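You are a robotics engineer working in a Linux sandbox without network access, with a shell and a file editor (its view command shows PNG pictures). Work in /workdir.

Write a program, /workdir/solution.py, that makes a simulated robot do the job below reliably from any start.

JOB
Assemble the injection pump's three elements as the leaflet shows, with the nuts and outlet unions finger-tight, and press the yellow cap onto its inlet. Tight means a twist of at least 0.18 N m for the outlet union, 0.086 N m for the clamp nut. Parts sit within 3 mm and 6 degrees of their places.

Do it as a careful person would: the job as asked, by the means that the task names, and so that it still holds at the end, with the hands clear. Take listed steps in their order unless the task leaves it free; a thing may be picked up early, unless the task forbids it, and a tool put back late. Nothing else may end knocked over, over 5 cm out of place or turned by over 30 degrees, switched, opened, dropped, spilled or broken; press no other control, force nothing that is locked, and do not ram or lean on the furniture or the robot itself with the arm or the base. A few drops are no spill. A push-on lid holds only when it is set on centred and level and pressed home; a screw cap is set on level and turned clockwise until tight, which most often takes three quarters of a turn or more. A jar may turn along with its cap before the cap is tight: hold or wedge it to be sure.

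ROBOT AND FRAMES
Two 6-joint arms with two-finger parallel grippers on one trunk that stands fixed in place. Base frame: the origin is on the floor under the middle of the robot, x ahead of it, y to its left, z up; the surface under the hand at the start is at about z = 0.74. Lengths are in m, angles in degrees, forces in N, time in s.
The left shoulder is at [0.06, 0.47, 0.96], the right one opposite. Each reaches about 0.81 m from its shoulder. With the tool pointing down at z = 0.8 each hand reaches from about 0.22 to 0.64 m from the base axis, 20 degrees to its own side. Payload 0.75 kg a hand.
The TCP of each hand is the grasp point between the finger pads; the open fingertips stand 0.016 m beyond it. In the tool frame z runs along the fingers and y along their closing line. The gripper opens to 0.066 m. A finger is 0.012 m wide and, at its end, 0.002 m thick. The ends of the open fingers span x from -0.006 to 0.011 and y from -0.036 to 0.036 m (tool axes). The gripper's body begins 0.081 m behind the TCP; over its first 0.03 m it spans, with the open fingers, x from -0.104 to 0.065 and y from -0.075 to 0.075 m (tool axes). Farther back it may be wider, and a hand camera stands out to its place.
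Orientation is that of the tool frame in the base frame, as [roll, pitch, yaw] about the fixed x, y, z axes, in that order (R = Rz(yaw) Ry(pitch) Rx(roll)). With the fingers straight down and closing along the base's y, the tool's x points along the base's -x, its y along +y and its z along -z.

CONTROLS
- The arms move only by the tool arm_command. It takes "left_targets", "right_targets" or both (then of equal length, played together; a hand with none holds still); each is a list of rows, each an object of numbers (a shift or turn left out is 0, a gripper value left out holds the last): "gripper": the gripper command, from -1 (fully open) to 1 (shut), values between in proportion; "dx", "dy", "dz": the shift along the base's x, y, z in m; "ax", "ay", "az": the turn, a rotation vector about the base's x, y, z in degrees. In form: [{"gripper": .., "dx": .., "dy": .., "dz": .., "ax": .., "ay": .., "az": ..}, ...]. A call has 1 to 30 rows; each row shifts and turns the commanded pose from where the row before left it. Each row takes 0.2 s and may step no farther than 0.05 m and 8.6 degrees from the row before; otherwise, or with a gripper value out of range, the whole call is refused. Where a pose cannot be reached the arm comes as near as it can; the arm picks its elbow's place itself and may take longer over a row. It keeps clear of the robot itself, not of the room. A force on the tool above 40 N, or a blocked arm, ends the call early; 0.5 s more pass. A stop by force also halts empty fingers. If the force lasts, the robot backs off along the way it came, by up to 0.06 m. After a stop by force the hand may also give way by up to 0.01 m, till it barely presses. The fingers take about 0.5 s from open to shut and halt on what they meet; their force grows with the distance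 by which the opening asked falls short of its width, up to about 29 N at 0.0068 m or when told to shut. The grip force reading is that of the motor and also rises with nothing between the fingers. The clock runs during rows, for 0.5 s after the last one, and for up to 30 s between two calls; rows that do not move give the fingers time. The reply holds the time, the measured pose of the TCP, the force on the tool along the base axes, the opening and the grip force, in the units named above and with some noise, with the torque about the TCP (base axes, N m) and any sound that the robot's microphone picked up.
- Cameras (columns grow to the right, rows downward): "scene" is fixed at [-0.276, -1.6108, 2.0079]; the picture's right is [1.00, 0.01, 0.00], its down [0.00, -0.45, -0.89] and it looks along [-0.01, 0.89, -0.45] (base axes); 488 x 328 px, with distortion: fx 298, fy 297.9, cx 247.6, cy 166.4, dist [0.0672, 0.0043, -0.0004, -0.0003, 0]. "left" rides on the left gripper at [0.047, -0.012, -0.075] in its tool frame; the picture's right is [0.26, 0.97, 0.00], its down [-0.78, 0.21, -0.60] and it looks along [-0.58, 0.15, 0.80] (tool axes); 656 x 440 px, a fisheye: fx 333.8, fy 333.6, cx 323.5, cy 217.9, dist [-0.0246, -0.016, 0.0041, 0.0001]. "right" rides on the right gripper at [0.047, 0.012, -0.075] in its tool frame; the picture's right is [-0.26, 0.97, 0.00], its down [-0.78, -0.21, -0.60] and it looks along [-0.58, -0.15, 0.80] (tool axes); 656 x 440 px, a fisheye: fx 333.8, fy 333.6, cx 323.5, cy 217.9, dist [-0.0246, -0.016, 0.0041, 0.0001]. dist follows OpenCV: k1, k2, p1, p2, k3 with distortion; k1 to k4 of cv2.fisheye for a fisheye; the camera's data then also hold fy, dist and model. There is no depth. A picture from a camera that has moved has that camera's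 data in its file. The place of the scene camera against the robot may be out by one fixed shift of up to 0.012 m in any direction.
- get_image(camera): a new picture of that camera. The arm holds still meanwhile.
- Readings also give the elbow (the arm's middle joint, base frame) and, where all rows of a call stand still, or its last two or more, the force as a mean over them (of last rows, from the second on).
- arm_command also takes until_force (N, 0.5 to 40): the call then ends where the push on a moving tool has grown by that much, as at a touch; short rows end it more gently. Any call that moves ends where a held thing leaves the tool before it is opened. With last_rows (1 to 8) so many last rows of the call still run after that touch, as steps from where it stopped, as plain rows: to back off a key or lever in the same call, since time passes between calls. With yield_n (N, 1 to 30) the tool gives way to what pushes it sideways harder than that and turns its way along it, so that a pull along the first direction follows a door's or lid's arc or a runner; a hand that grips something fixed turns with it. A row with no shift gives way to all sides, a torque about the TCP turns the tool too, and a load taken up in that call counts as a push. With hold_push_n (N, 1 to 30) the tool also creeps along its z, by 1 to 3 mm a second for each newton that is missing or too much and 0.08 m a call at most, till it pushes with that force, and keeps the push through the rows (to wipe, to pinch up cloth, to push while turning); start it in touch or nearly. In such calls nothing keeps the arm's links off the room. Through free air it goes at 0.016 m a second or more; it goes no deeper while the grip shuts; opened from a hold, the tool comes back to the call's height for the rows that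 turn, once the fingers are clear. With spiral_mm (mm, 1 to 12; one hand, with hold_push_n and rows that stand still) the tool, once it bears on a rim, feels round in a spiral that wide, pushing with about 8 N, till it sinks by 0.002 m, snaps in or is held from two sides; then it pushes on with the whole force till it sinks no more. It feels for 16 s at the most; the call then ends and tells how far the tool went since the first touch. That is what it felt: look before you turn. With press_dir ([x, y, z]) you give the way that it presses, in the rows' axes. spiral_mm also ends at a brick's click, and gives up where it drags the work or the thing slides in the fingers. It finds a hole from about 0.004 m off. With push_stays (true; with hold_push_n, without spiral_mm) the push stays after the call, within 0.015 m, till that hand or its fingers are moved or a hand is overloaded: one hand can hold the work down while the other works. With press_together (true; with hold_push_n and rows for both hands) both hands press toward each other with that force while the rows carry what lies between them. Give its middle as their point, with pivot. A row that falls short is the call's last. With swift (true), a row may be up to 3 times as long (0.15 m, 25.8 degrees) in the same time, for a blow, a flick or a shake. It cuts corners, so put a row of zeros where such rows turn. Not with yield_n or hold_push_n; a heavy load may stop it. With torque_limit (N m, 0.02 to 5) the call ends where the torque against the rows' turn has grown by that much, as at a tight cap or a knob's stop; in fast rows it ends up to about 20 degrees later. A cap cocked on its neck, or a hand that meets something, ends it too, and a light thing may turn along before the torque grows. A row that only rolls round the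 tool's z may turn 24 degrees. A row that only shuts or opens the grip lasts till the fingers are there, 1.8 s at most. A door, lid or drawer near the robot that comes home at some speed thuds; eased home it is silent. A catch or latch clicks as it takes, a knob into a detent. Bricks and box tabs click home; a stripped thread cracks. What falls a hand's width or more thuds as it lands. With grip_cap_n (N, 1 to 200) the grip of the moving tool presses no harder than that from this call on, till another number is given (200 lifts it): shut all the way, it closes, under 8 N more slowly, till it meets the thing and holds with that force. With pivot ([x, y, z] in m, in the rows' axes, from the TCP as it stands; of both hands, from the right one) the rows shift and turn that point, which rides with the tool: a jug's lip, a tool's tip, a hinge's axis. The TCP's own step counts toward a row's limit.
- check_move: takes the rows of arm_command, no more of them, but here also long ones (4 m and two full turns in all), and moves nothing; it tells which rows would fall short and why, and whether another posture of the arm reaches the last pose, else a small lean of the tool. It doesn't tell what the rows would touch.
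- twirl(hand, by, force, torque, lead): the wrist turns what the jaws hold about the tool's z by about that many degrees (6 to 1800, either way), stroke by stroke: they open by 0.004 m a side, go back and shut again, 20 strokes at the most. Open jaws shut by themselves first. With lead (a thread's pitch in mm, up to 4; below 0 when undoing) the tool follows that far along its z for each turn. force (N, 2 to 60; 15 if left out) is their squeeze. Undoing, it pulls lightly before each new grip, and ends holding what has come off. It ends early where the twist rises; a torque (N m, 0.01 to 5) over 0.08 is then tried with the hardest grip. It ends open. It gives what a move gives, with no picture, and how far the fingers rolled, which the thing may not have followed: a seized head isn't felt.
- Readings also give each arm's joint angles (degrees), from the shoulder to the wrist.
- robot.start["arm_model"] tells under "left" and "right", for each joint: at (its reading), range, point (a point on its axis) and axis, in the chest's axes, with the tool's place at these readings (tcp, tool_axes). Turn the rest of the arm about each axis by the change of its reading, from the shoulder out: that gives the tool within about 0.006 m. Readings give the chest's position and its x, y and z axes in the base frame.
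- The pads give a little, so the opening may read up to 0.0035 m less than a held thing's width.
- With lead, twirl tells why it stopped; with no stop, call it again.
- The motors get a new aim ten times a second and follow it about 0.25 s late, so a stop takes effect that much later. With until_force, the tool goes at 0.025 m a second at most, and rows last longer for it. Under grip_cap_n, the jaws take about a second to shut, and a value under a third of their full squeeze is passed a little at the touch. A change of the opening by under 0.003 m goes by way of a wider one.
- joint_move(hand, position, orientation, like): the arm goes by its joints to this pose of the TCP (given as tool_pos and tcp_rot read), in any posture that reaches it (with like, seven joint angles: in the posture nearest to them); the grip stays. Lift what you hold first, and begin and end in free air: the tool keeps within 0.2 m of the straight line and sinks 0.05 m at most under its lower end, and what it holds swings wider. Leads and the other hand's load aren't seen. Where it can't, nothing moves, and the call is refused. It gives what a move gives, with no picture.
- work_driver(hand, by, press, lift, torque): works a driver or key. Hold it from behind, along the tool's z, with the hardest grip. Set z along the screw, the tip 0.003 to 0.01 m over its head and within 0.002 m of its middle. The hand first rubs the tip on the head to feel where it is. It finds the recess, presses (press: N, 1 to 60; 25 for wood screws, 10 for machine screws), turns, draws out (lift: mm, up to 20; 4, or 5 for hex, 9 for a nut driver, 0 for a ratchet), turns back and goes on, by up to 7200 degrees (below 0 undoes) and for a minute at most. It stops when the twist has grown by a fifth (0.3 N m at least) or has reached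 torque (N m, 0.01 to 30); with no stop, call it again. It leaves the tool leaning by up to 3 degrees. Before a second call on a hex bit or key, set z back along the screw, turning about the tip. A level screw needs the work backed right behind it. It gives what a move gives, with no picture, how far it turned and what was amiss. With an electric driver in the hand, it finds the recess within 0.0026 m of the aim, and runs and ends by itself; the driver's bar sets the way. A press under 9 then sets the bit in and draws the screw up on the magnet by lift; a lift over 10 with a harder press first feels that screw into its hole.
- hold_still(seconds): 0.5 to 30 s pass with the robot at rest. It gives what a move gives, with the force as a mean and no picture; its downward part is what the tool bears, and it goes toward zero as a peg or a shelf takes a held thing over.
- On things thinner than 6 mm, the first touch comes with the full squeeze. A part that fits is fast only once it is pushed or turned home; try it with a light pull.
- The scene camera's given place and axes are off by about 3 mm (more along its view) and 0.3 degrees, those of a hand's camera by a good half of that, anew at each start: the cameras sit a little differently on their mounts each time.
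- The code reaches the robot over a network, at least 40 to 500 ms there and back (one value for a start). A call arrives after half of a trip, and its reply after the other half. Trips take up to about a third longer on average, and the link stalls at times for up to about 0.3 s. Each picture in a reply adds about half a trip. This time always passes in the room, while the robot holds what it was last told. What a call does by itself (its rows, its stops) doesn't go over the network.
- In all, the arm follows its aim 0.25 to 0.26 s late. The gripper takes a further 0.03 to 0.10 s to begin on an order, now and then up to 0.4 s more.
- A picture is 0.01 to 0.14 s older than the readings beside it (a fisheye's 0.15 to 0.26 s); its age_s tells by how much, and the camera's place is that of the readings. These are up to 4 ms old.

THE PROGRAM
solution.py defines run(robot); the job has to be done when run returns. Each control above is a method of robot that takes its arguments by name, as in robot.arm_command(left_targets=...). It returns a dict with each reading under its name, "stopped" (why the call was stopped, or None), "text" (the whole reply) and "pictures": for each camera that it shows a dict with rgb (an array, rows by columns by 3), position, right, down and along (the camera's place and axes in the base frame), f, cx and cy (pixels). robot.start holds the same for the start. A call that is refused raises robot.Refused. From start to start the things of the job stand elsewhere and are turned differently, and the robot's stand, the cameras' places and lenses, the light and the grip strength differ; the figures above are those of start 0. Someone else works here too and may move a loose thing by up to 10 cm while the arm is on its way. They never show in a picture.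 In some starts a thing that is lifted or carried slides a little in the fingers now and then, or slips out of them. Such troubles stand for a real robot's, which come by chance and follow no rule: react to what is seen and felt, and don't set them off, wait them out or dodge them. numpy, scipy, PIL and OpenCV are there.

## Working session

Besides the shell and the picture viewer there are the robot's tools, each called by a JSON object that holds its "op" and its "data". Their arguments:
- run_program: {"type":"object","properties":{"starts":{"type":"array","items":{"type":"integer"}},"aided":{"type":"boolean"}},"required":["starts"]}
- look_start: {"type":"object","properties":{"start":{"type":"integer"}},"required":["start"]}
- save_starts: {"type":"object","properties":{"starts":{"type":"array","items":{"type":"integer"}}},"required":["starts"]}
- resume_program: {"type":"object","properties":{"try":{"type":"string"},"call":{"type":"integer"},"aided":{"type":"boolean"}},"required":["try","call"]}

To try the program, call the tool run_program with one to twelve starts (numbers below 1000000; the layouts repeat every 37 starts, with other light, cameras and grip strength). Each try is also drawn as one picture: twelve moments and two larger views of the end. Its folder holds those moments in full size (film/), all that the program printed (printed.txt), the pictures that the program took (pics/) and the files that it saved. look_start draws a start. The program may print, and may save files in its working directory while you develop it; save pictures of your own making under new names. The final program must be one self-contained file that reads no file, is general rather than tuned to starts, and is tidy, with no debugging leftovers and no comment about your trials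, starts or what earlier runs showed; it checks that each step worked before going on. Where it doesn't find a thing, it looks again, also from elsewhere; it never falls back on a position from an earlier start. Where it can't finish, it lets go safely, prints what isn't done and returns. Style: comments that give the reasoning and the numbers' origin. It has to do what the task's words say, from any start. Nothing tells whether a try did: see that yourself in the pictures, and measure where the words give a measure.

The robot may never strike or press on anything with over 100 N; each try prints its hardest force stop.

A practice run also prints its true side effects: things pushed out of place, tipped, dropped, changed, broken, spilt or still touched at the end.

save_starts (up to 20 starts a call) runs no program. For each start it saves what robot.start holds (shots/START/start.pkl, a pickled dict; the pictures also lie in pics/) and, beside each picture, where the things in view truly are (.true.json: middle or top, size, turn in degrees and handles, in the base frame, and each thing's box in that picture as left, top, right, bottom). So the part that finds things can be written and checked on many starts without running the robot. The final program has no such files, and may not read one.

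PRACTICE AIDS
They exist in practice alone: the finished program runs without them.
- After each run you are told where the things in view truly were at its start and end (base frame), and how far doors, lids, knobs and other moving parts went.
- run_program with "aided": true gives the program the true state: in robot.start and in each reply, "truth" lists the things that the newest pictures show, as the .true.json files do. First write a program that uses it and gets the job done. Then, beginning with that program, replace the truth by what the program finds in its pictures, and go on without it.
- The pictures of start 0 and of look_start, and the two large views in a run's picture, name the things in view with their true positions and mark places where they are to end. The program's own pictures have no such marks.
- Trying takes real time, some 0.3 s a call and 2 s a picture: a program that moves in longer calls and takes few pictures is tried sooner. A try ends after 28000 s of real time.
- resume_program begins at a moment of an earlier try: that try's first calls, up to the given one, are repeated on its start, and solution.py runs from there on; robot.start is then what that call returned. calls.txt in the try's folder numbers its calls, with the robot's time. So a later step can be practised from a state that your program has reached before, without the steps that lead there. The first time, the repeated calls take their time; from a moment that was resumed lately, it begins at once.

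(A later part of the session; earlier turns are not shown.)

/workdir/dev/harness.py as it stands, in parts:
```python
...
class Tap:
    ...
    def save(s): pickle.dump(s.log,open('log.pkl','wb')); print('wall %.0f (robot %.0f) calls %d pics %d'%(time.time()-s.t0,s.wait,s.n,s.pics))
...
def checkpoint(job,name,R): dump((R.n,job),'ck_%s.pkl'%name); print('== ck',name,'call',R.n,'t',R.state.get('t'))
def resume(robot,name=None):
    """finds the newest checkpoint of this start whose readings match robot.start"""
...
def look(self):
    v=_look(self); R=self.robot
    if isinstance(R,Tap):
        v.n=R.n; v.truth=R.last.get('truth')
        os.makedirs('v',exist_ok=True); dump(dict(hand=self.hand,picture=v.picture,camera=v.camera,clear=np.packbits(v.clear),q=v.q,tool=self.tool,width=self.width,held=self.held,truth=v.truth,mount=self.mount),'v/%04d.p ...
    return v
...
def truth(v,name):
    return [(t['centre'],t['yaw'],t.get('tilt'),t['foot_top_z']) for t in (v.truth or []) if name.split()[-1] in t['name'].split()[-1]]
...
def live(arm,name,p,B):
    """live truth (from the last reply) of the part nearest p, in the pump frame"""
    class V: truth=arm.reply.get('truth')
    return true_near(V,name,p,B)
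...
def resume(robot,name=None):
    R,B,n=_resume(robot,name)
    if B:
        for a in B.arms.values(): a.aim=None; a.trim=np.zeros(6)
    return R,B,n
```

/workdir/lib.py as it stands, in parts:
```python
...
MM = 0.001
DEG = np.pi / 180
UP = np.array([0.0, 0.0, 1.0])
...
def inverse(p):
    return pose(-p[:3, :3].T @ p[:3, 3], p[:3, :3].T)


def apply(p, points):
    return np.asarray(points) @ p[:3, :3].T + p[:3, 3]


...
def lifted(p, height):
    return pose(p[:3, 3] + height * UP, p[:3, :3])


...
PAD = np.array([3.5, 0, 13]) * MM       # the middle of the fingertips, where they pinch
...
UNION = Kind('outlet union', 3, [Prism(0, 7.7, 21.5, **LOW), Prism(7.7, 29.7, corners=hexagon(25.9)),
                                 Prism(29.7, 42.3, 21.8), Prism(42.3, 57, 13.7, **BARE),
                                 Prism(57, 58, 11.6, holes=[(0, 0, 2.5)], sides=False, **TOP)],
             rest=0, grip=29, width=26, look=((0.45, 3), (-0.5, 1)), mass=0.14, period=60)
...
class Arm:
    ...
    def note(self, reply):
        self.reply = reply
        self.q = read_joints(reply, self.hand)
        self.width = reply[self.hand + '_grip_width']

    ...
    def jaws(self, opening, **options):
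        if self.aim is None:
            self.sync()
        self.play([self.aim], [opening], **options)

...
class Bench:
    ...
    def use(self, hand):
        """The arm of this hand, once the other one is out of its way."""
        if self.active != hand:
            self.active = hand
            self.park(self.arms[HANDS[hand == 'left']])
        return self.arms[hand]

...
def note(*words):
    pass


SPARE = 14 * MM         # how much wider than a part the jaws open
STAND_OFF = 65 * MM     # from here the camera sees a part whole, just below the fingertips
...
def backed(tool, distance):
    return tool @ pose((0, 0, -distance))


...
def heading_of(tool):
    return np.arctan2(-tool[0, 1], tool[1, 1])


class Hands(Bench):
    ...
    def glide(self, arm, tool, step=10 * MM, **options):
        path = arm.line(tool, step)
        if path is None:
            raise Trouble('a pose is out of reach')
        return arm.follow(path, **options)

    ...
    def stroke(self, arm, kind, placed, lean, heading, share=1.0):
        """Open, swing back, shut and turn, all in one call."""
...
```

```bash
cd /workdir; cat src/42_search.py src/50_bench.py
```

```text
# ---------------------------------------------------------------- finding the parts

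WAYS = 8        # edge directions told apart


def edge_maps(view):
    """Per edge direction, how clearly such an edge runs through or next to each pixel."""
    dx, dy = (cv2.Sobel(view.smooth, -1, *order, scale=1 / 8) for order in ((1, 0), (0, 1)))
    xx, xy, yy = (dx * dx).mean(2), (dx * dy).mean(2), (dy * dy).mean(2)
    maps = []
    for angle in np.arange(WAYS) * np.pi / WAYS:
        across = xx * np.sin(angle) ** 2 - xy * np.sin(2 * angle) + yy * np.cos(angle) ** 2
        maps.append(cv2.GaussianBlur(np.float32((across / (xx + yy + 3.0 ** 2)) ** 3), (0, 0), 0.7))
    # Clutter answers in all directions at once, which must not count.
    return np.array(maps) - np.mean(maps, 0)


def edge_evidence(view, maps, pixels, runs):
    """Summed answer of the edge maps at these edge points, and how many of them are in sight."""
    column, row = np.moveaxis(np.clip(np.rint(pixels).astype(int), 0, np.array(maps.shape[:0:-1]) - 1), -1, 0)
    way = np.rint(np.arctan2(runs[..., 1], runs[..., 0]) * WAYS / np.pi).astype(int) % WAYS
    shown = view.clear[row, column]
    return np.array([(maps[way, row, column] * shown).sum(-1), shown.sum(-1)]) / pixels.shape[-2]


def round_evidence(view, maps, shape, places):
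    """Evidence for a round shape standing at each place; its outline only depends on the view's slope."""
    middle = np.mean([max(prism.high for prism in shape), min(prism.low for prism in shape)]) * UP
    back = view.camera[:3, 3] - places - middle
    toward = back * [1, 1, 0] / (np.linalg.norm(back[:, :2], axis=1)[:, None] + 1e-9)
    anchors = view.project(places + middle)
    scale = np.stack([view.project(places + middle + MM * axis) - anchors
                      for axis in (toward, np.cross(UP, toward), UP)], 1) / MM
    slopes = np.rint(np.arcsin(back[:, 2] / np.linalg.norm(back, axis=1)) / (8 * DEG)) * 8 * DEG
    evidence = np.zeros((2, len(places)))
    for slope in np.unique(slopes):
        chosen = slopes == slope
        points, tangents = visible_edges(shape, middle + 0.25 * np.array([np.cos(slope), 0, np.sin(slope)]), 3 * MM)
        evidence[:, chosen] = edge_evidence(view, maps, anchors[chosen, None] + (points - middle) @ scale[chosen],
                                            tangents @ scale[chosen])
    return evidence


class Part:
    def __init__(self, kind, placed):
        self.kind, self.pose = kind, placed


STANDING = firm([3 * MM, 3 * MM, 1 * MM], 0.2 * DEG, 6 * DEG)      # what is known of a part just spotted


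class Scan:
    """A search of the table in a set of views."""

    CELL = 2.5 * MM

    def __init__(self, views, pump, low=(0.28, -0.58), high=(0.76, 0.58)):
        self.views, self.maps = views, {view: edge_maps(view) for view in views}
        self.busy = {view: cv2.blur(maps.max(0), (17, 17)) for view, maps in self.maps.items()}
        axes = [np.arange(a, b, self.CELL) for a, b in zip(low, high)]
        self.grid = np.stack(np.meshgrid(*axes, [TABLE], indexing='ij'), -1)[:, :, 0]
        self.others = [(PUMP_BODY, pump)]
        self.free = np.ones(self.grid.shape[:2], bool)
        self.exclude(PUMP_BODY, pump)

    def exclude(self, prisms, placed):
        flat = apply(inverse(placed), self.grid) * [1, 1, 0]
        for prism in prisms:
            self.free &= prism.distance(flat + prism.low * UP) > 5 * MM

    def evidence(self, kind, places):
        """How much each place looks like the foot of a standing part, over all views that show it."""
        total = np.zeros((2, len(places)))
        middles = places + 0.6 * kind.height * UP
        for view in self.views:
            eye = view.camera[:3, 3]
            distance = np.linalg.norm(middles - eye, axis=1)
            near = np.flatnonzero(distance < 0.4)
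            pixels = view.project(middles[near])
            seen, busy = view.shows(pixels), view.sample(self.busy[view], pixels) > 0.06
            plain, chosen = near[seen & ~busy], near[seen & busy]       # plain table needs no closer look
            for prisms, placed in self.others:
                chosen = chosen[~hidden_by(prisms, placed, middles[chosen], eye)]
            weight = (0.25 / distance) ** 2
            total[1, plain] += weight[plain]
            total[:, chosen] += weight[chosen] * round_evidence(view, self.maps[view], kind.sign, places[chosen])
        return total[0] / (total[1] + 0.5)

    def best_turn(self, views, kind, place):
        """The pose at this place whose turn suits the edges in the views best."""
        def evidence(placed):
            total = np.zeros(2)
            for view in views:
                _, pixels, normals = edge_rows(view, kind.shape + kind.holder, placed)
                if len(pixels):
                    total += edge_evidence(view, self.maps[view], pixels, normals[:, ::-1] * [1, -1]) * len(pixels)
            return total[0] / (total[1] + 20)

        turns = np.arange(0, max(kind.period, DEG), max(2.5 * MM / kind.radius, 2 * DEG))
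        return max((pose(place, rot_z(yaw)) for yaw in turns), key=evidence)

    def find(self, kind, count):
        """Up to count parts of a kind, the most convincing first."""
        score = np.zeros(self.free.shape)
        score[self.free] = self.evidence(kind, self.grid[self.free] + kind.rest * UP)
        peaks = np.argwhere((score == cv2.dilate(score, np.ones((7, 7)))) & (score > 0.07))
        rated = []
        for peak in map(tuple, peaks[np.argsort(-score[tuple(peaks.T)])][:count + 5]):
            place = self.grid[peak] + kind.rest * UP
            middle = place + 0.6 * kind.height * UP
            views = sorted((view for view in self.views if view.shows(view.project(middle[None]))[0]),
                           key=lambda view: np.linalg.norm(view.camera[:3, 3] - middle))[:3]
            if views and colour_suits(views, kind, pose(place)):
                fit = Fit(views, kind.shape + kind.holder, self.best_turn(views[:2], kind, place), STANDING,
                          self.others, reaches=(4, 3, 2))
                if fit.sure(0.42, 15):
                    rated.append((fit.match + score[peak], fit.pose, peak))
        found = []
        for _, placed, peak in sorted(rated, key=lambda entry: -entry[0]):
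            if self.free[peak] and len(found) < count:
                found.append(Part(kind, placed))
                self.exclude(kind.shape + kind.holder, placed)
        return found


def tint(views, kind, placed):
    """Warmth (red against blue) and brightness of a part, as logarithms relative to the table."""
    ring = along_ring((0, 0), 0.33 * kind.width, 0, 1)[0]
    points = apply(placed, np.vstack([ring + share * kind.height * UP for share in (0.6, 0.85)]))
    colours = [np.zeros((0, 3))]
    for view in views:
        pixels = view.project(points)
        colours.append(np.log((view.sample(view.smooth, pixels)[view.shows(pixels)] + 8) / (view.table_colour() + 8)))
    red, green, blue = np.vstack(colours).T
    return (np.percentile(red - blue, 100 if kind is CAP else 50), np.median(green)) if len(red) else (np.nan, np.nan)


def colour_suits(views, kind, placed):
    values = tint(views, kind, placed)
    return bool(((kind.look[:, 0] < values) & (values < kind.look[:, 1])).all())


# ---------------------------------------------------------------- the bench: what stands where, and ways between

class Trouble(Exception):
    """A step did not work out."""


def room(points, bodies):
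    """Per set of points (last axes: points, xyz), the distance to the table or the nearest body."""
    least = points[..., 2] - TABLE
    for prisms, placed in bodies:
        solid = [prism for prism in prisms if isinstance(prism, Prism)]
        reach = max(np.linalg.norm(prism.at) + prism.extent for prism in solid) + 30 * MM
        near = ((points[..., 2] < placed[2, 3] + max(prism.high for prism in solid) + 30 * MM)
                & (np.linalg.norm(points[..., :2] - placed[:2, 3], axis=-1) < reach))
        if near.any():
            local = apply(inverse(placed), points[near])
            least[near] = np.minimum.reduce([least[near]] + [prism.distance(local) for prism in solid])
    return np.minimum(least.min(-1), 30 * MM)


def comfortable(q):
    """Whether a posture keeps off the joint stops, the straight elbow and the straight wrist."""
    return q is not None and bool(np.all((q > np.radians([-160, -95, 33, -165, 12, -165]))
                                         & (q < np.radians([160, 67, 170, 165, 120, 165]))))


def facing(target, heading, lean, roll, distance):
    """A tool pose from which the camera sees the target just below the fingertips."""
    axes = leaning(heading, lean) @ rot_z(roll)
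    return pose(target - axes @ (distance * rot_y(-18 * DEG)[:, 2] + [0.047, 0, -0.075]), axes)


class Bench:
    """What the robot knows of the table, and moves that keep clear of it all."""

    def __init__(self, robot):
        self.arms = {hand: Arm(robot, hand) for hand in HANDS}
        self.calibration = Calibration(self.arms.values())
        self.loose, self.racks = [], []
        self.built = []                 # parts on the pump, with poses in the pump's frame
        self.active = None

    @property
    def pump(self):
        return self.calibration.pump

    def assembly(self, but=None):
        """The pump with what is on it, as one shape. Only parts that fit snugly give edges to go by."""
        return PUMP + [prism.moved(part.pose, plain=part.kind not in (BARREL, SEAT))
                       for part in self.built if part is not but for prism in part.kind.shape]

    def bodies(self, but=None):
        return (([] if self.pump is None else [(self.assembly(but), self.pump)]) + self.racks
                + [(part.kind.shape, part.pose) for part in self.loose if part is not but])

    def room_along(self, arm, tools, opening, but=None):
        points = gripper_points(round(opening, 3))
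        if arm.held:
            points = np.vstack([points, apply(arm.held.pose, arm.held.kind.points)])
        return room(np.array([apply(tool, points) for tool in tools]), self.bodies(but))

    def use(self, hand):
        """The arm of this hand, once the other one is out of its way."""
        if self.active != hand:
            self.active = hand
            self.park(self.arms[HANDS[hand == 'left']])
        return self.arms[hand]

    def park(self, arm):
        self.travel(arm, pose(SHOULDER[arm.hand] * [0, 0.9, 0] + [0.28, 0, TABLE + 0.29], leaning(0, 0)))

    def travel(self, arm, tool, opening=None):
        """Swing to a pose by the joints, in as high an arc as it takes to clear everything."""
        goal, start = arm.joints_for(tool), arm.q
        if goal is None:
            raise Trouble('a pose is out of reach')
        widest = max(arm.width, opening or 0)
        for rise in np.array([0, 3, 6, 10, 15, 21, 28]) * DEG:
            share = eased(int((np.abs(goal - start).max() + 2 * rise) / (6 * DEG)) + 4)[:, None]
            across = share ** 2 * (3 - 2 * share) if rise else share
            path = start + across * (goal - start) - rise * np.sin(np.pi * share) * np.eye(6)[1]
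            tools = [arm.tool_at(q, arm.errors) for q in np.vstack([start, path])]
            free = self.room_along(arm, tools, widest)
            places = np.array([each[:3, 3] for each in tools])
            # 25 mm of room for the arm's lag, except near the ends, where it moves slowly.
            needed = np.minimum.reduce([free[end] - 2 * MM + 0.2 * np.linalg.norm(places - places[end], axis=1)
                                        for end in (0, -1)])
            if np.all(free >= np.minimum(needed, 25 * MM)):
                break
        arm.opening, arm.trim = arm.opening if opening is None else opening, np.zeros(6)
        if not arm.follow(path):
            raise Trouble('the arm was stopped on its way')

    def survey_poses(self, hand, shifted=False):
        """Views from 0.2 m over the arm's side of the table: high enough for the tallest thing."""
        side = -MIRROR[hand]
        spots = [(0.38, 0.22, 0), (0.38, 0.39, 0), (0.48, 0.39, 5), (0.58, 0.39, 12), (0.58, 0.22, 15), (0.48, 0.21, 5)]
        if shifted:
            spots = [(0.33, 0.08, 0), (0.33, 0.3, 0), (0.42, 0.49, 0), (0.56, 0.48, 10), (0.62, 0.31, 20), (0.52, 0.3, 5)]
        return [pose([x, side * y, TABLE + 0.21], leaning(0, lean * DEG)) for x, y, lean in spots]

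    def pictures(self, arm, tools):
        views = []
        for tool in tools:
            self.travel(arm, tool, FULL_OPENING)
            views.append(arm.look())
        return views

    def sight_pump(self, arm, view):
        """Calibrate on one more picture of the bare pump."""
        view.camera = arm.tool_at(view.q, arm.errors) @ arm.mount
        fit = spot_pump(view, self.pump)
        if fit:
            self.calibration.add(arm, view, fit)
            self.calibration.solve(afresh=True)
        return bool(fit)

    def calibrate(self, hand):
        """Survey one side of the table and calibrate that arm on the pump. Gives the survey's views."""
        arm, side = self.use(hand), -MIRROR[hand]
        views = self.pictures(arm, self.survey_poses(hand))
        if not arm.measure_mount(views):
            views += self.pictures(arm, self.survey_poses(hand, shifted=True))
            arm.measure_mount(views)
        views += self.pictures(arm, [pose([0.38, 0.07 * side, TABLE + 0.23], leaning(0, 0))])
        for x, y, heading in ((0.47, 0.1, -15), (0.4, 0.05, -30), (0.5, 0.25, -10), (0.45, -0.02, -45)):
            if self.pump is None:
                tool = pose([x, y * side, TABLE + 0.28], leaning(heading * side * DEG, 27 * DEG))
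                self.sight_pump(arm, self.pictures(arm, [tool])[0])
        if self.pump is None:
            raise Trouble('the pump was not found')
        # Widely different wrist postures tell the joints' offsets apart.
        middle, missed, seen = self.pump[:3, 3], [], 0
        for swing, lean, roll in ((0, 35, -35), (28, 44, 0), (-18, 46, -10), (-25, 38, 30), (15, 38, 30), (10, 42, -20)):
            tool = facing(middle, bearing(hand, middle) + side * swing * DEG, lean * DEG, side * roll * DEG, 0.215)
            if seen < 4 and comfortable(arm.joints_for(tool)):
                missed += self.pictures(arm, [tool])
                # A picture that gave nothing may do so now that the camera's pose is known better.
                left = [view for view in missed[::-1] if not self.sight_pump(arm, view)]
                seen, missed = seen + len(missed) - len(left), left
        if seen < 3:
            raise Trouble('the %s arm could not be calibrated on the pump' % hand)
        return views

    def survey(self):
        views = {hand: self.calibrate(hand) for hand in HANDS}
        for hand, arm in self.arms.items():
            for view in views[hand]:
                view.camera = arm.tool_at(view.q, arm.errors) @ arm.mount
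        self.search(Scan(views['left'] + views['right'], self.pump), KINDS)

    def search(self, scan, kinds):
        """Add the parts of these kinds that are still unaccounted for."""
        for prisms, placed in [(part.kind.shape + part.kind.holder, part.pose) for part in self.loose]:
            scan.exclude(prisms, placed)
        for kind in kinds:
            known = self.loose + self.built + [arm.held for arm in self.arms.values() if arm.held]
            missing = kind.count - sum(part.kind is kind for part in known)
            for part in scan.find(kind, missing) if missing > 0 else []:
                self.loose.append(part)
                if kind.holder:
                    self.racks.append((kind.holder, pose(part.pose[:3, 3], part.pose[:3, :3])))
```

```bash
cd /workdir; cat src/60_handle.py dev/harness.py solution.py build.py dev/vs.py dev/dbg.py
```

```text
# ---------------------------------------------------------------- picking a part up and putting it in

def note(*words):
    pass


SPARE = 14 * MM         # how much wider than a part the jaws open
STAND_OFF = 65 * MM     # from here the camera sees a part whole, just below the fingertips
STROKE = 60 * DEG       # from one pair of a hexagon's flats to the next


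class Place:
    """Where a part belongs, in the pump's frame. Given in mm, kept in m.

    entry: the height above its home at which it can first touch something.
    stop: the height at which it is let go, or at which its thread takes."""

    def __init__(self, kind, x, y, z, entry, stop, pitch=0):
        self.kind, self.pose = kind, pose(np.array([x, y, z]) * MM)
        self.entry, self.stop, self.pitch = entry * MM, stop * MM, pitch * MM


def pinch(kind, placed, axes):
    """The tool pose with these axes whose pads hold a part at its grip height."""
    return pose(apply(placed, kind.grip * UP) - axes @ PAD, axes)


def backed(tool, distance):
    return tool @ pose((0, 0, -distance))


def upright(placed):
    return pose(placed[:3, 3], rot_z(yaw_of(placed)))


def heading_of(tool):
    return np.arctan2(-tool[0, 1], tool[1, 1])


class Hands(Bench):
    """The moves that handle one part."""

    def glide(self, arm, tool, step=10 * MM, **options):
        path = arm.line(tool, step)
        if path is None:
            raise Trouble('a pose is out of reach')
        return arm.follow(path, **options)

    def hone(self, arm, tool, point, aside, high, tries=4):
        """Bring a point of the tool to its place. Every move scatters by 0.5 mm, so it may take a few."""
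        tolerance = np.r_[aside, aside, high, [1 * DEG] * 3]
        for attempt in range(tries + 1):
            miss = apply(tool, point) - apply(arm.tool, point)
            note('hone', miss / MM)
            if attempt == tries or np.hypot(*miss[:2]) < aside and abs(miss[2]) < high:
                return
            before, goal = arm.q, arm.steer(tool, point, tolerance)
            arm.follow([goal])
            # Part of a miss comes back every time, so a part of it is allowed for from now on.
            arm.trim = arm.trim + 0.4 * (arm.q - goal) * (goal != before)

    def merit(self, arm, tools, opening, but=None):
        """How good a set of poses is: room for the gripper up to 8 mm, and elbow and wrist well bent."""
        joints = [arm.joints_for(tool) for tool in tools]
        if not all(map(comfortable, joints)):
            return -np.inf
        free = room(np.array([apply(tool, gripper_points(round(opening, 3))) for tool in tools]), self.bodies(but))
        return (min(free.min(), 8 * MM) / MM + min(min(q[2] for q in joints) / DEG - 50, 0) / 5
                + min(min(q[4] for q in joints) / DEG - 30, 0) / 8)

    def merit_at(self, arm, kind, placed, heading, lean, rise, but=None, sweep=0):
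        """Merit of gripping a part here, with the ways there and away; swings from the bearing count against it."""
        tool = pinch(kind, placed, leaning(heading, lean))
        tools = [tool, backed(tool, 20 * MM), backed(tool, STAND_OFF), lifted(tool, rise)]
        tools += [pinch(kind, placed, leaning(heading + share * sweep, lean))
                  for share in (-0.5, -0.25, 0.25, 0.5) if sweep]
        swing = wrap(heading - bearing(arm.hand, placed[:3, 3]))
        return self.merit(arm, tools, kind.width + SPARE, but) - abs(swing) / (40 * DEG)

    def picks(self, arm, part, lean):
        """Merit and heading of the best way to pick a part up with this lean."""
        kind, ahead = part.kind, bearing(arm.hand, part.pose[:3, 3])
        if kind.period:     # the jaws must meet a hexagon's flats
            headings = ahead + wrap(yaw_of(part.pose) - ahead, kind.period) + np.arange(-2, 3) * kind.period
        else:
            headings = ahead + np.arange(-100, 101, 12.5) * DEG
        return max((self.merit_at(arm, kind, part.pose, heading, lean, 45 * MM, part), heading) for heading in headings)

    def plan(self, arm, part, home, rise, sweep=0):
        """Merit, lean, and the headings for picking a part up and for putting it down at home."""
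        kind, options = part.kind, []
        for lean in np.arange(15, 56, 5) * DEG:
            puts = [(self.merit_at(arm, kind, home, heading, lean, rise, part, sweep), heading)
                    for heading in bearing(arm.hand, home[:3, 3]) + np.arange(-40, 41, 5) * DEG]
            puts = [put for put in puts if put[0] > -3]
            if kind is BARREL:      # its flange must keep its turn against the pump
                turned = wrap(yaw_of(part.pose) - yaw_of(home), np.pi)
                pairs = [((self.merit_at(arm, kind, part.pose, put[1] + turned, lean, 45 * MM, part), put[1] + turned), put)
                         for put in puts]
            else:
                pairs = [(self.picks(arm, part, lean), max(puts))] if puts else []
            # The steeper the camera looks down, the better it sees into holes.
            options += [(min(pick[0], put[0]) + (pick[0] + put[0]) / 4 - lean / (15 * DEG), lean, pick[1], put[1])
                        for pick, put in pairs]
        return max(options, default=(-np.inf, 0, 0, 0))

    def inspect(self, view, part):
        """Fit a loose part anew, close up."""
        others = self.bodies(part)
        fit = Fit([view], part.kind.shape + part.kind.holder, part.pose, STANDING,
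                  [body for body in others if body[0] is not part.kind.holder], reaches=(8, 5, 3, 2, 2))
        note('inspect', gap(fit.pose, part.pose) * U6, fit.match, fit.count)
        return fit

    def fetch(self, arm, part, lean, heading):
        kind = part.kind
        self.travel(arm, backed(pinch(kind, part.pose, leaning(heading, lean)), STAND_OFF), kind.width + SPARE)
        seen = upright(self.inspect(arm.look(), part).pose)
        heading += wrap(yaw_of(seen) - yaw_of(part.pose)) if kind.period else 0
        part.pose = seen
        tool = pinch(kind, part.pose, leaning(heading, lean))
        self.glide(arm, lifted(tool, 1 * MM), 7 * MM)
        self.hone(arm, tool, PAD, 1.2 * MM, 1.5 * MM)
        arm.rest()
        arm.jaws(0)
        note('closed', arm.width, gap(arm.tool, tool) * U6)
        held = inverse(arm.tool) @ part.pose
        held[1, 3] -= apply(held, kind.grip * UP)[1]        # the jaws have centred it
        self.loose.remove(part)
        arm.held = Part(kind, held)
        up = lifted(arm.tool, 40 * MM)
        done = self.glide(arm, up, 4 * MM)
        note('lifted', done, arm.width, gap(arm.tool, up) * U6)

    def in_hand(self, arm, view):
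        """Fit the held part. Between the pads it can slide a little and swing about their closing line."""
        kind, expected = arm.held.kind, arm.tool @ arm.held.pose
        across = arm.tool[:3, 1]
        axes = np.c_[np.cross(across, expected[:3, 2]), across, expected[:3, 2]]
        prior = about(np.diag(1 / np.array([1 * MM, 0.25 * MM, 1.5 * MM, 1 * DEG, 3 * DEG, 3 * DEG]) ** 2),
                      axes, kind.grip * expected[:3, 2])
        fit = Fit([view], kind.shape, expected, prior, reaches=(8, 5, 3, 2, 2))
        note('in hand', gap(fit.pose, expected) * U6, fit.match, fit.count)
        return fit

    def pump_in(self, arm, view, others=()):
        """The pump's pose as this picture has it, which cancels what is left of the arm's errors here."""
        fit = Fit([view], self.assembly(), self.pump, firm(1.5 * MM, 0.15 * DEG), others, reaches=(6, 4, 3, 2))
        note('pump', gap(fit.pose, self.pump) * U6, fit.match, fit.count)
        return fit.pose

    def holding(self, arm, home, heading):
        """The tool pose that holds the part upright at home: turned as home is, or for this heading."""
        if heading is None:
            return home @ inverse(arm.held.pose)
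        tool = inverse(arm.held.pose)
        return pose(home[:3, 3], rot_z(heading - heading_of(tool))) @ tool

    def set_down(self, arm, spot, heading):
        """Stand the held part on the table."""
        kind = arm.held.kind
        self.travel(arm, lifted(self.holding(arm, spot, heading), 30 * MM))
        arm.held.pose = inverse(arm.tool) @ self.in_hand(arm, arm.look()).pose
        self.glide(arm, lifted(self.holding(arm, spot, heading), -2.5 * MM), 4 * MM)
        arm.rest()
        placed = upright(arm.tool @ arm.held.pose)
        note('down', gap(placed, spot) * U6)
        placed[2, 3] = TABLE
        self.let_go(arm)
        self.loose.append(Part(kind, placed))
        return self.loose[-1]

    def let_go(self, arm):
        arm.jaws(arm.held.kind.width + SPARE)
        arm.held = None
        self.glide(arm, backed(arm.tool, STAND_OFF))

    def insert(self, arm, place, heading):
        """Lower the held part to its stop. Gives its home as this arm sees it."""
        def tool(height):
            return self.holding(arm, lifted(home, height), heading)

        def height():
            note('  at', gap(arm.tool @ arm.held.pose, home) * U6)
            return (arm.tool @ arm.held.pose)[2, 3] - home[2, 3]

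        kind, home = place.kind, self.pump @ place.pose
        self.travel(arm, tool(place.entry + 30 * MM))
        self.glide(arm, tool(place.entry + 8 * MM), 7 * MM)
        view = arm.look()
        seen = self.in_hand(arm, view).pose
        arm.held.pose = inverse(arm.tool) @ seen
        home = self.pump_in(arm, view, [(kind.shape, seen)]) @ place.pose
        self.hone(arm, tool(place.entry + 4 * MM), arm.held.pose[:3, 3], 0.6 * MM, 2 * MM)
        self.glide(arm, tool(place.stop - 2 * MM), 2.5 * MM)
        height()
        return home

    def verify(self, arm, place):
        view = arm.look()
        pump = self.pump_in(arm, view, [(place.kind.shape, self.pump @ place.pose)])
        fit = Fit([view], place.kind.shape, pump @ place.pose, firm([1 * MM, 1 * MM, 3 * MM], 3 * DEG, 10 * DEG),
                  [(self.assembly(), pump)], reaches=(8, 5, 3, 2, 2))
        note('verify', gap(inverse(pump) @ fit.pose, place.pose) * U6, fit.match, fit.count,
             true_near(view, place.kind.name, fit.pose[:3, 3], self))
        return inverse(pump) @ fit.pose

    def swing(self, arm, kind, placed, lean, first, last, rows):
        return [arm.joints_for(pinch(kind, placed, leaning(heading, lean)))
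                for heading in first + (last - first) * (eased(rows) + np.linspace(0, 1, rows + 1)[1:]) / 2]

    def stroke(self, arm, kind, placed, lean, heading, share=1.0):
        """Open, swing back, shut and turn, all in one call."""
        wide = kind.width + 11 * MM
        arm.sync()
        back = self.swing(arm, kind, placed, lean, heading_of(arm.tool), heading, 5)
        on = self.swing(arm, kind, placed, lean, heading, heading - share * STROKE, int(1 + 5 * share))
        aims = arm.aims_for(back + back[-1:] * 3 + on)
        return arm.play([arm.aim] + aims, [wide] * 8 + [0] * (len(on) + 1), swift=True)
import sys; sys.path[:0]=['/workdir','/workdir/dev']
import pickle,time,io,os,json,traceback
import lib
from lib import *
np.set_printoptions(precision=2,suppress=True,linewidth=170)
U6=np.repeat([1000,1/DEG],3)
class Tap:
    """logs every call; pictures go to separate files"""
    def __init__(s,robot,n=0):
        s._r=robot; s.start=robot.start; s.Refused=robot.Refused; s.log=[]; s.t0=time.time(); s.state=robot.start; s.n=n; s.truth={}; s.wait=0; s.pics=0
    def __getattr__(s,name):
        f=getattr(s._r,name)
        def g(**k):
            t=time.time(); r=f(**k); s.n+=1; s.wait+=time.time()-t
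            if 'left_tool_pos' in r: s.state=r
            if name=='get_image': s.last=r; s.pics+=1
            s.log.append((s.n,name,k,{a:b for a,b in r.items() if a not in('pictures','text') or (a=='text' and r.get('stopped'))},time.time()-t)); return r
        return g
    def save(s): pickle.dump(s.log,open('log.pkl','wb')); print('wall %.0f (robot %.0f) calls %d pics %d'%(time.time()-s.t0,s.wait,s.n,s.pics))
KN={k.name:k for k in KINDS}
def pid(o):
    if isinstance(o,Tap): return 'robot'
    if isinstance(o,Kind): return 'kind:'+o.name
class P(pickle.Pickler): persistent_id=staticmethod(pid)
def dump(o,f):
    with open(f,'wb') as h: P(h).dump(o)
def undump(f,robot=None):
    u=pickle.Unpickler(open(f,'rb')); u.persistent_load=lambda p: robot if p=='robot' else KN[p[5:]]; return u.load()
def checkpoint(job,name,R): dump((R.n,job),'ck_%s.pkl'%name); print('== ck',name,'call',R.n,'t',R.state.get('t'))
def resume(robot,name=None):
    """finds the newest checkpoint of this start whose readings match robot.start"""
    import glob
    if not robot.start.get('t'): return Tap(robot),None,None
    st=os.getcwd().split('_')[-1]; best=None
    for f in sorted(glob.glob('/workdir/runs/*_%s/ck_%s.pkl'%(st,name or '*')),key=os.path.getmtime,reverse=True)[:300]:
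        R=Tap(robot)
        try: n,job=undump(f,R)
        except Exception as e: continue
        rep=max((a.reply for a in job.arms.values()),key=lambda r:r['t'])
        d=max(np.abs(np.array(rep[h+'_tool_pos'])-robot.start[h+'_tool_pos']).max() for h in HANDS)*1000+abs(rep['t']-robot.start['t'])/max(10,0.03*rep['t'])
        if best is None or d<best[0]-0.3: best=(d,f,R,n,job)
    if best is None or best[0]>8: raise SystemExit('no checkpoint for t=%s %s'%(robot.start['t'],best and best[:2]))
    d,f,R,n,job=best; R.n=n; print('resumed from',f[14:],'%.1f'%d)
    for a in job.arms.values(): a.note(robot.start)
    return R,job,os.path.basename(f)[3:-4]
_look=Arm.look
def look(self):
    v=_look(self); R=self.robot
    if isinstance(R,Tap):
        v.n=R.n; v.truth=R.last.get('truth')
        os.makedirs('v',exist_ok=True); dump(dict(hand=self.hand,picture=v.picture,camera=v.camera,clear=np.packbits(v.clear),q=v.q,tool=self.tool,width=self.width,held=self.held,truth=v.truth,mount=self.mount),'v/%04d.pkl'%R.n)
    return v
Arm.look=look
def loadview(run,n):
    import glob
    d=undump(glob.glob(f'/workdir/runs/{run}*/v/%04d.pkl'%n)[0]); v=View(d['picture'],d['camera']); v.clear=np.unpackbits(d['clear']).reshape(440,656)
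    for k in ('hand','q','tool','width','held','truth','mount'): setattr(v,k,d[k])
    v.n=n; return v
def viewlist(run):
    import glob
    return sorted(int(os.path.basename(f)[:4]) for f in glob.glob(f'/workdir/runs/{run}*/v/*.pkl'))
def truth(v,name):
    return [(t['centre'],t['yaw'],t.get('tilt'),t['foot_top_z']) for t in (v.truth or []) if name.split()[-1] in t['name'].split()[-1]]
def _note(*w):
    print(' '.join(('%.2f'%x if abs(x)>0.07 else '%.4f'%x) if isinstance(x,float) else str(x.round(1)+0).replace('  ',' ') if isinstance(x,np.ndarray) else str(x) for x in w))
lib.note=note=_note; lib.U6=U6
TRUE_PUMP=np.array([0.565,0.030,0.864])
def true_near(v,name,p,B):
    """truth of the part nearest p (calibrated frame), in the pump frame: xy mm of centre, foot z, yaw, tilt"""
    q=apply(inverse(B.pump),p)+TRUE_PUMP; T=truth(v,name)
    if not T: return None
    t=min(T,key=lambda t:np.linalg.norm(np.array(t[0])-q)); return ((np.array(t[0])-TRUE_PUMP)*1000).round().tolist(),t[1],t[2],round((t[3][0]-TRUE_PUMP[2])*1000)
_play=Arm.play
def play(self,aims,*a,**k):
    q0=self.q.copy(); r=_play(self,aims,*a,**k); R=self.robot
    if isinstance(R,Tap): R.log.append((R.n,'play',dict(hand=self.hand,aims=np.array(aims),q0=q0,q=self.q.copy(),held=self.held and self.held.kind.name,ok=r),{},0))
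    if not r: print('  STOP',self.reply['stopped'],[k for k in self.reply if 'reach' in k])
    return r
Arm.play=play
def live(arm,name,p,B):
    """live truth (from the last reply) of the part nearest p, in the pump frame"""
    class V: truth=arm.reply.get('truth')
    return true_near(V,name,p,B)
TRUE_PUMP[2]=0.863
lib.true_near=true_near; lib.live=live
_resume=resume
def resume(robot,name=None):
    R,B,n=_resume(robot,name)
    if B:
        for a in B.arms.values(): a.aim=None; a.trim=np.zeros(6)
    return R,B,n
import sys; sys.path[:0]=['/workdir','/workdir/dev']
from harness import *
def run(robot):
    R,B,name=resume(robot); B.__class__=Hands
    try:
      K=UNION; arm=B.use('right'); place=Place(K,0,-50,17,41,6,1.5)
      m,lean,pick,put,part=max(((*B.plan(arm,p,B.pump@place.pose,0.05,STROKE),p) for p in B.loose if p.kind is K),key=lambda o:o[0]); note('plan',m,lean/DEG,pick/DEG,put/DEG)
      B.fetch(arm,part,lean,pick); B.lp=(lean,put,place); checkpoint(B,'unionheld',R)
      home=B.insert(arm,place,put); h=place.stop; v=arm.look(); U=lambda: live(arm,'union',home[:3,3],B); note(truth(v,'union'),truth(v,'spring'))
      def where():
          t=arm.tool; return np.r_[(apply(inverse(home),apply(t,PAD))-K.grip*UP)/MM,heading_of(t)/DEG]
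      arm.follow(B.swing(arm,K,lifted(home,h-3*MM),lean,put,put-STROKE/2,8)); arm.held=None; note(where(),U()); put+=STROKE/2
      for k in range(6):
          h=max(h-place.pitch/6,0)
          ok=B.stroke(arm,K,lifted(home,h),lean,put)
          note(k,h/MM,ok,where(),arm.width/MM,arm.reply['right_torque'][2],U())
      v=arm.look(); note(truth(v,'union'),truth(v,'spring')); B.home=home; B.lp=(lean,put,place)
      checkpoint(B,'unionturn',R)
    finally: R.save()
import glob
open('/workdir/lib.py','w').write(''.join(open(f).read() for f in sorted(glob.glob('/workdir/src/*.py'))))
# usage: vs.py run [n ...] : pictures of a run, upright, cropped round the fingers
import sys; sys.path[:0]=['/workdir','/workdir/dev']
from harness import *
from dbg import *
run=sys.argv[1]; a=sys.argv[2:]; crop=(180,60,520,360); k=1.5; cols=3
if 'full' in a: a.remove('full'); crop=None; k=1; cols=2
if 'big' in a: a.remove('big'); k=2.3; cols=2
ns=[int(x) for x in a] or viewlist(run); ims=[]
for n in ns:
    v=loadview(run,n); c=crop and (crop if v.hand=='left' else (656-crop[2],crop[1],656-crop[0],crop[3]))
    o=overlay(v,[],k,c,mask=False,gain=1.3); cv2.putText(o,str(n),(5,18),0,0.6,(0,255,255),2); ims.append(o)
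show(ims,cols); print(ns)
import sys; sys.path[:0]=['/workdir','/workdir/dev']
from lib import *
from mont import mont
import pickle,glob
np.set_printoptions(precision=2,suppress=True,linewidth=170)
U6=np.repeat([1000,1/DEG],3)
def given(p):
    R=np.array([p['right'],p['down'],p['along']]).T; U,_,V=np.linalg.svd(R); return pose(p['position'],U@V)
def mkview(h,p,st,cam,shift=np.zeros(3),margin=4):
    v=View(p,cam); M=inverse(forward(h,read_joints(st,h)))@given(p); M[:3,3]+=shift
    for hull in finger_hulls(st[h+'_grip_width']): v.cover(apply(inverse(M),hull),margin)
    return v
def overlay(v,bodies,k=2,crop=None,rot=True,gain=1,others=(),mask=True,pad=25):
    im=v.rgb[:,:,::-1].copy(); im=(255*(im/255)**(1/gain)).astype(np.uint8)
    pts=[edge_rows(v,pr,T,others)[1] for pr,T in bodies]
    if crop=='auto':
        a=np.vstack(pts) if sum(map(len,pts)) else np.array([[300,200.]]); lo=np.maximum(a.min(0)-pad,0).astype(int); hi=np.minimum(a.max(0)+pad,[656,440]).astype(int); crop=(*lo,*hi)
    x0,y0,x1,y1=crop or (0,0,656,440)
    o=cv2.resize(im[y0:y1,x0:x1],None,fx=k,fy=k,interpolation=cv2.INTER_CUBIC)
    if mask:
        m=cv2.resize(v.clear[y0:y1,x0:x1],o.shape[1::-1],interpolation=cv2.INTER_NEAREST); o[cv2.morphologyEx(m,cv2.MORPH_GRADIENT,np.ones((2,2)))>0]=(255,255,0)
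    for c,p in zip([(0,0,255),(0,255,0),(255,0,255),(0,255,255)]*9,pts):
        for u in p: cv2.circle(o,tuple(np.round(((u-[x0,y0]+0.5)*k-0.5)*16).astype(int)),12,c,-1,cv2.LINE_AA,4)
    return cv2.rotate(o,cv2.ROTATE_180) if rot else o
def show(ims,cols=2): mont(ims,'/workdir/pics/m1.png',cols)
def planeview(v,T,axes,ra,rb,at,ppm=4,gain=1,step=10):
    """resample on plane of body frame T: axes=(i,j) horizontal, vertical axis idx; ra, rb ranges in mm (start,end); at: third coordinate"""
    a=np.linspace(ra[0],ra[1],int(abs(ra[1]-ra[0])*ppm),endpoint=False); b=np.linspace(rb[0],rb[1],int(abs(rb[1]-rb[0])*ppm),endpoint=False)
    X=np.full((len(b),len(a),3),at*MM); X[...,axes[0]]=a[None]*MM; X[...,axes[1]]=b[:,None]*MM
    u=v.project(apply(T,X)).astype(np.float32); o=cv2.remap(v.rgb[:,:,::-1].copy(),u[...,0],u[...,1],cv2.INTER_CUBIC)
    o=(255*(np.clip(o,0,255)/255.)**(1/gain)).astype(np.uint8)
    ta=[t for t in range(-1000,1000,step) if min(ra)<t<max(ra)]; tb=[t for t in range(-1000,1000,step) if min(rb)<t<max(rb)]
    for y in tb:
        cv2.putText(o,str(y),(0,int(abs(y-rb[0])*ppm)+4),0,0.35,(0,0,255))
        for x in ta: cv2.circle(o,(int(abs(x-ra[0])*ppm),int(abs(y-rb[0])*ppm)),1 if step*ppm>25 else 0,(0,0,255) if x and y else (0,255,0),-1)
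    for x in ta[::1 if step*ppm>30 else 2]: cv2.putText(o,str(x),(int(abs(x-ra[0])*ppm)-8,10),0,0.35,(0,0,255))
    return o
SH0={0:{'left':np.array([3.1,-.5,-2.9])*MM,'right':np.array([3,2.4,-.7])*MM},1:{'left':np.array([-.6,2.6,-.2])*MM,'right':np.array([-1.9,1.9,2.3])*MM}}
def sfm(n):
    P,M,*_=pickle.load(open(f'/workdir/dev/sfm{n}.pkl','rb')); T,X=pickle.load(open(f'/workdir/dev/pose{n}.pkl','rb'))
    return P,[mkview(p[0],p[1],p[2],pose(*t),SH0[n][p[0]],3) if p[0] in HANDS and p[2] is not None else None for p,t in zip(P,T)],X
```

```bash
cd /workdir; ls dev; ls runs/033_start0 runs/033_start0/* | head -80; cat runs/033_start0/printed.txt
```

```text
__pycache__
ba1.py
ba2.py
ba3.py
ba_a.pkl
ba_b.pkl
bot.py
cam.py
dbg.py
dims.py
fing.py
gauge.py
gauge2.py
harness.py
jm1.py
jm2.py
kfit.py
kin.py
kres.py
pba.py
plot.py
pose0.pkl
pose1.pkl
pumpdim.pkl
sfm.py
sfm0.pkl
sfm1.log
sfm1.pkl
sight.pkl
sv.py
sv0.pkl
sv1.pkl
sv2.pkl
sv3.pkl
sv4.pkl
sv5.pkl
sv6.pkl
sv7.pkl
sv8.pkl
sv9.pkl
t1.py
t10.py
t11.py
t12.py
t13.py
t2.py
t20.py
t21.py
t22.py
t23.py
t24.py
t3.py
t4.py
t5.py
t6.py
t7.py
t8.py
t9.py
tap.py
truth0.pkl
view.py
vs.py
vv.py
runs/033_start0/calls.txt
runs/033_start0/ck_unionheld.pkl
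runs/033_start0/ck_unionturn.pkl
runs/033_start0/film.png
runs/033_start0/log.pkl
runs/033_start0/printed.txt
runs/033_start0/solution.py

runs/033_start0:
calls.txt
ck_unionheld.pkl
ck_unionturn.pkl
film
film.png
log.pkl
pics
printed.txt
solution.py
v

runs/033_start0/film:
00_1512s.png
01_1512s.png
02_1512s.png
03_1512s.png
04_1512s.png
05_1512s.png
06_1589s.png
07_1589s.png
08_1589s.png
09_1589s.png
10_1589s.png
11_1589s.png

runs/033_start0/pics:
744_right.json
744_right.png
748_right.json
748_right.png
756_right.json
756_right.png
761_right.json
761_right.png
776_right.json
776_right.png

runs/033_start0/v:
0671.pkl
0679.pkl
0684.pkl
0699.pkl
resumed from 031_start0/ck_spring3.pkl 0.7
plan 7.24 45.00 -38.02 41.88
inspect [ 0.1 -0.3 0.2 0.1 -0.1 -2.9] 0.62 253
hone [ 0.1 0.2 -1.3]
closed 0.0250 [ 0.2 -0.9 1.3 0.2 0.1 -0.3]
lifted True 0.0250 [-1.2 0. -1.8 0.  0.3 -0.1]
== ck unionheld call 675 t 1533.1
in hand [ 1.1 0.8 -0.6 -0.6 1.2 -1.6] 0.51 357
pump [0.4 0.3 0.1 0. 0. 0. ] 0.61 530
hone [ 0.9 0.5 -1.1]
hone [-1.6 0.4 0.7]
hone [-0.4 -0.2 0. ]
  at [ 1.2  0.8  7.3 -0.1 -0.4 100.2]
[([0.676, -0.125, 0.769], -80.0, 0, [0.74, 0.798]), ([0.575, -0.222, 0.769], -90.0, 0, [0.74, 0.798]), ([0.565, -0.02, 0.915], -19.0, 0, [0.886, 0.944])] [([0.564, -0.02, 0.912], -131.0, 0, [0.903, 0.921]), ([0.565, 0.08, 0.912], -59.0, 0, [0.903, 0.921]), ([0.566, 0.031, 0.912], -89.0, 0, [0.903, 0.921])]
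[ 0.6 0.1 9.4 12.5] ([0.0, -50.0, 52.0], -48.0, 0, 23)
0 5.75 True [-1. -0.2 5.7 11.4] 25.20 0.16 ([0.0, -50.0, 52.0], -108.0, 0, 23)
1 5.50 True [-0.5 -0.1 5.5 11.8] 25.40 0.15 ([0.0, -50.0, 51.0], -168.0, 0, 22)
2 5.25 True [-2.1 -0.2 4.9 11.4] 25.60 0.14 ([0.0, -50.0, 51.0], 131.0, 0, 22)
3 5.00 True [-0.7 0.1 5.3 11.6] 25.60 0.12 ([0.0, -50.0, 51.0], 72.0, 0, 22)
4 4.75 True [-1.1 0.  4.5 11.3] 25.20 0.15 ([0.0, -50.0, 51.0], 11.0, 0, 22)
5 4.50 True [-1.9 -0.1 5.3 11.3] 25.20 0.10 ([0.0, -50.0, 50.0], -49.0, 0, 21)
[([0.676, -0.125, 0.769], -80.0, 0, [0.74, 0.798]), ([0.575, -0.222, 0.769], -90.0, 0, [0.74, 0.798]), ([0.565, -0.02, 0.913], -49.0, 0, [0.884, 0.942])] [([0.564, -0.02, 0.912], -131.0, 0, [0.903, 0.921]), ([0.565, 0.08, 0.912], -59.0, 0, [0.903, 0.921]), ([0.566, 0.031, 0.912], -89.0, 0, [0.903, 0.921])]
== ck unionturn call 699 t 1588.1
wall 188 (robot 186) calls 699 pics 4
```

```bash
cd /workdir; cat > solution.py <<'EOF'
import sys; sys.path[:0]=['/workdir','/workdir/dev']
from harness import *
def run(robot):
    R,B,name=resume(robot); B.__class__=Hands
    try:
      K=UNION; arm=B.use('right'); lean,put,place=B.lp; home=B.home; h=4.5*MM
      U=lambda: live(arm,'union',home[:3,3],B)
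      def where():
          t=arm.tool; return np.r_[(apply(inverse(home),apply(t,PAD))-K.grip*UP)/MM,heading_of(t)/DEG]
      v=arm.look()
      for k in range(30):
          h=max(h-place.pitch/6,0)
          ok=B.stroke(arm,K,lifted(home,h),lean,put)
          note(k,h/MM,ok,where(),arm.width/MM,np.array(arm.reply['right_torque'])*100,U(),[arm.reply[x] for x in arm.reply if 'sound' in x or 'heard' in x])
          if k==11: checkpoint(B,'unionnear',R)
      print(arm.reply['text'][:1500])
      arm.jaws(K.width+SPARE); B.glide(arm,backed(arm.tool,STAND_OFF))
      v=arm.look(); note(truth(v,'union'),truth(v,'spring'))
      checkpoint(B,'union1',R)
    finally: R.save()
EOF
grep -n "" runs/033_start0/calls.txt | tail -3
```

```text
697:697 1587.1 s arm_command
698:698 1588.1 s joint_move
699:699 1588.5 s get_image
```

{"op": "resume_program", "data": {"try": "033_start0", "call": 699, "aided": true}}

```text
start 0: the program ran to its end; ended at 1757 s after 66 calls; force stops 0; side effects: none; picture: runs/034_start0/film.png
truly, at the start (base frame, m): flanged barrel middle [0.65, 0.363, 0.776], turned -90.0 degrees; valve seat middle [0.453, 0.29, 0.751], turned -72.0 degrees; delivery valve middle [0.495, 0.353, 0.759], turned -90.0 degrees; delivery spring middle [0.498, -0.182, 0.755], turned -103.0 degrees; flanged barrel middle [0.65, 0.305, 0.776], turned -90.0 degrees; valve seat middle [0.529, 0.255, 0.751], turned -97.0 degrees; delivery valve middle [0.495, 0.295, 0.759], turned -90.0 degrees; delivery spring middle [0.495, -0.239, 0.755], turned -89.0 degrees; flanged barrel middle [0.65, 0.247, 0.776], turned -90.0 degrees; valve seat middle [0.443, 0.117, 0.751], turned -79.0 degrees; delivery valve middle [0.495, 0.237, 0.759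], turned -90.0 degrees; delivery spring middle [0.503, -0.289, 0.755], turned -84.0 degrees; clamp plate middle [0.65, -0.28, 0.759], turned -90.0 degrees; outlet union middle [0.676, -0.125, 0.769], turned -80.0 degrees; outlet union middle [0.575, -0.222, 0.769], turned -90.0 degrees; outlet union middle [0.578, -0.331, 0.769], turned -101.0 degrees
truly, at the end (base frame, m): flanged barrel middle [0.565, 0.08, 0.858], turned -90.0 degrees; valve seat middle [0.565, 0.08, 0.885], turned -130.0 degrees; delivery valve middle [0.566, 0.03, 0.896], turned -164.0 degrees; delivery spring middle [0.564, -0.02, 0.912], turned -133.0 degrees; flanged barrel middle [0.565, 0.03, 0.858], turned -90.0 degrees; valve seat middle [0.565, 0.03, 0.885], turned -152.0 degrees; delivery valve middle [0.566, 0.08, 0.896], turned -142.0 degrees; delivery spring middle [0.565, 0.08, 0.912], turned -59.0 degrees; flanged barrel middle [0.565, -0.02, 0.858], turned -90.0 degrees; valve seat middle [0.564, -0.02, 0.885], turned -117.0 degrees; delivery valve middle [0.564, -0.02, 0.895], turned -146.0 degrees; delivery spring middle [0.566, 0.031, 0.912], turned -89.0 degrees; clamp plate middle [0.565, 0.029, 0.873], turned -90.0 degrees; outlet union middle [0.676, -0.125, 0.769], turned -80.0 degrees; outlet union middle [0.575, -0.222, 0.769], turned -90.0 degrees; outlet union middle [0.565, -0.02, 0.909], turned -48.0 degrees
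5.] ([0.0, -50.0, 46.0], 71.0, 0, 17) []
16 0.25 True [ 0.6 0. -1. 11.7] 25.40 [32. 9. 11.] ([0.0, -50.0, 46.0], 11.0, 0, 17) []
17 0.0000 True [-1. -0.2 -0.4 13.9] 27.00 [18. -1. 70.] ([0.0, -50.0, 46.0], -39.0, 0, 17) []
18 0.0000 True [ 0.6 0. -0.2 13.8] 26.90 [19. -2. 69.] ([0.0, -50.0, 46.0], -40.0, 0, 17) []
19 0.0000 True [-0.3 -0.1 -0.3 14.1] 26.80 [19. -3. 79.] ([0.0, -50.0, 46.0], -40.0, 0, 17) []
20 0.0000 True [-0.3 -0.2 -0.3 14. ] 26.30 [13. -1. 74.] ([0.0, -50.0, 46.0], -42.0, 0, 17) []
21 0.0000 True [-1.4 -0.5 -1.5 13.7] 26.50 [28. -1. 71.] ([0.0, -50.0, 46.0], -42.0, 0, 17) []
22 0.0000 True [ 0.  0.1 0.1 14.2] 26.30 [ 14. -10. 71.] ([0.0, -50.0, 46.0], -43.0, 0, 17) []
23 0.0000 True [ 0.6 0.4 0. 13.4] 26.10 [11. -4. 51.] ([0.0, -50.0, 46.0], -44.0, 0, 17) []
24 0.0000 True [-3.1 -0.5 -1.8 13.2] 25.80 [19. 3. 55.] ([0.0, -50.0, 46.0], -45.0, 0, 17) []
25 0.0000 True [-2. -0.3 -0.9 13. ] 25.70 [31. -1. 44.] ([0.0, -50.0, 46.0], -46.0, 0, 17) []
26 0.0000 True [-1.7 -0.2 -0.1 12.9] 25.70 [29. -6. 52.] ([0.0, -50.0, 46.0], -47.0, 0, 17) []
27 0.0000 True [-1.1 -0.1 0. 12.4] 25.80 [33. 4. 45.] ([0.0, -50.0, 46.0], -48.0, 0, 17) []
28 0.0000 True [-0.2 0.4 0.3 12.4] 25.40 [35. 14. 34.] ([0.0, -50.0, 46.0], -48.0, 0, 17) []
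29 0.0000 True [-1.2 -0.2 0.5 12.5] 25.80 [34. 6. 43.] ([0.0, -50.0, 46.0], -48.0, 0, 17) []
t: 1750.6
left_tool_pos: [0.2761, 0.4141, 1.0293]
left_tcp_rot: [-176.6, -1.1, -178.4]
left_wrist_force: [0.6, 0.6, 0.5]
left_torque: [-0.04, -0.01, 0.0]
left_grip_width: 0.0264
left_gripper_force: 0.0
left_joint angles: [11.4, -25.3, 0.0, 120.7, 3.6, 85.0, 12.6]
left_elbow: [-0.0117, 0.4883, 1.2574]
right_tool_pos: [0.5654, -0.0236, 0.9176]
right_tcp_rot: [-173.8, 44.8, -164.9]
right_wrist_force: [-10.0, -13.6, 1.2]
right_torque: [0.34, 0.06, 0.43]
right_grip_width: 0.0258
right_gripper_force: 28.7
right_joint angles: [49.7, 50.2, 0.0, 49.0, -38.3, 51.6, 53.6]
right_elbow: [0.2341, -0.2652, 1.1064]
right joints allow a turn about the tool's z of: [120.0, -230.0]
chest position: [0.0, -0.0001, 0.9598]
chest axes: [[1.0, 0.0, 0.0], [0.0, 1.0, 0.0], [0.0, 0.0, 1.0]]
[([0.676, -0.125, 0.769], -80.0, 0, [0.74, 0.798]), ([0.575, -0.222, 0.769], -90.0, 0, [0.74, 0.798]), ([0.565, -0.02, 0.909], -48.0, 0, [0.88, 0.938])] [([0.564, -0.02, 0.912], -133.0, 0, [0.903, 0.921]), ([0.565, 0.08, 0.912], -59.0, 0, [0.903, 0.921]), ([0.566, 0.031, 0.912], -89.0, 0, [0.903, 0.921])]
== ck union1 call 765 t 1756.0
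wall 630 (robot 629) calls 765 pics 2
```

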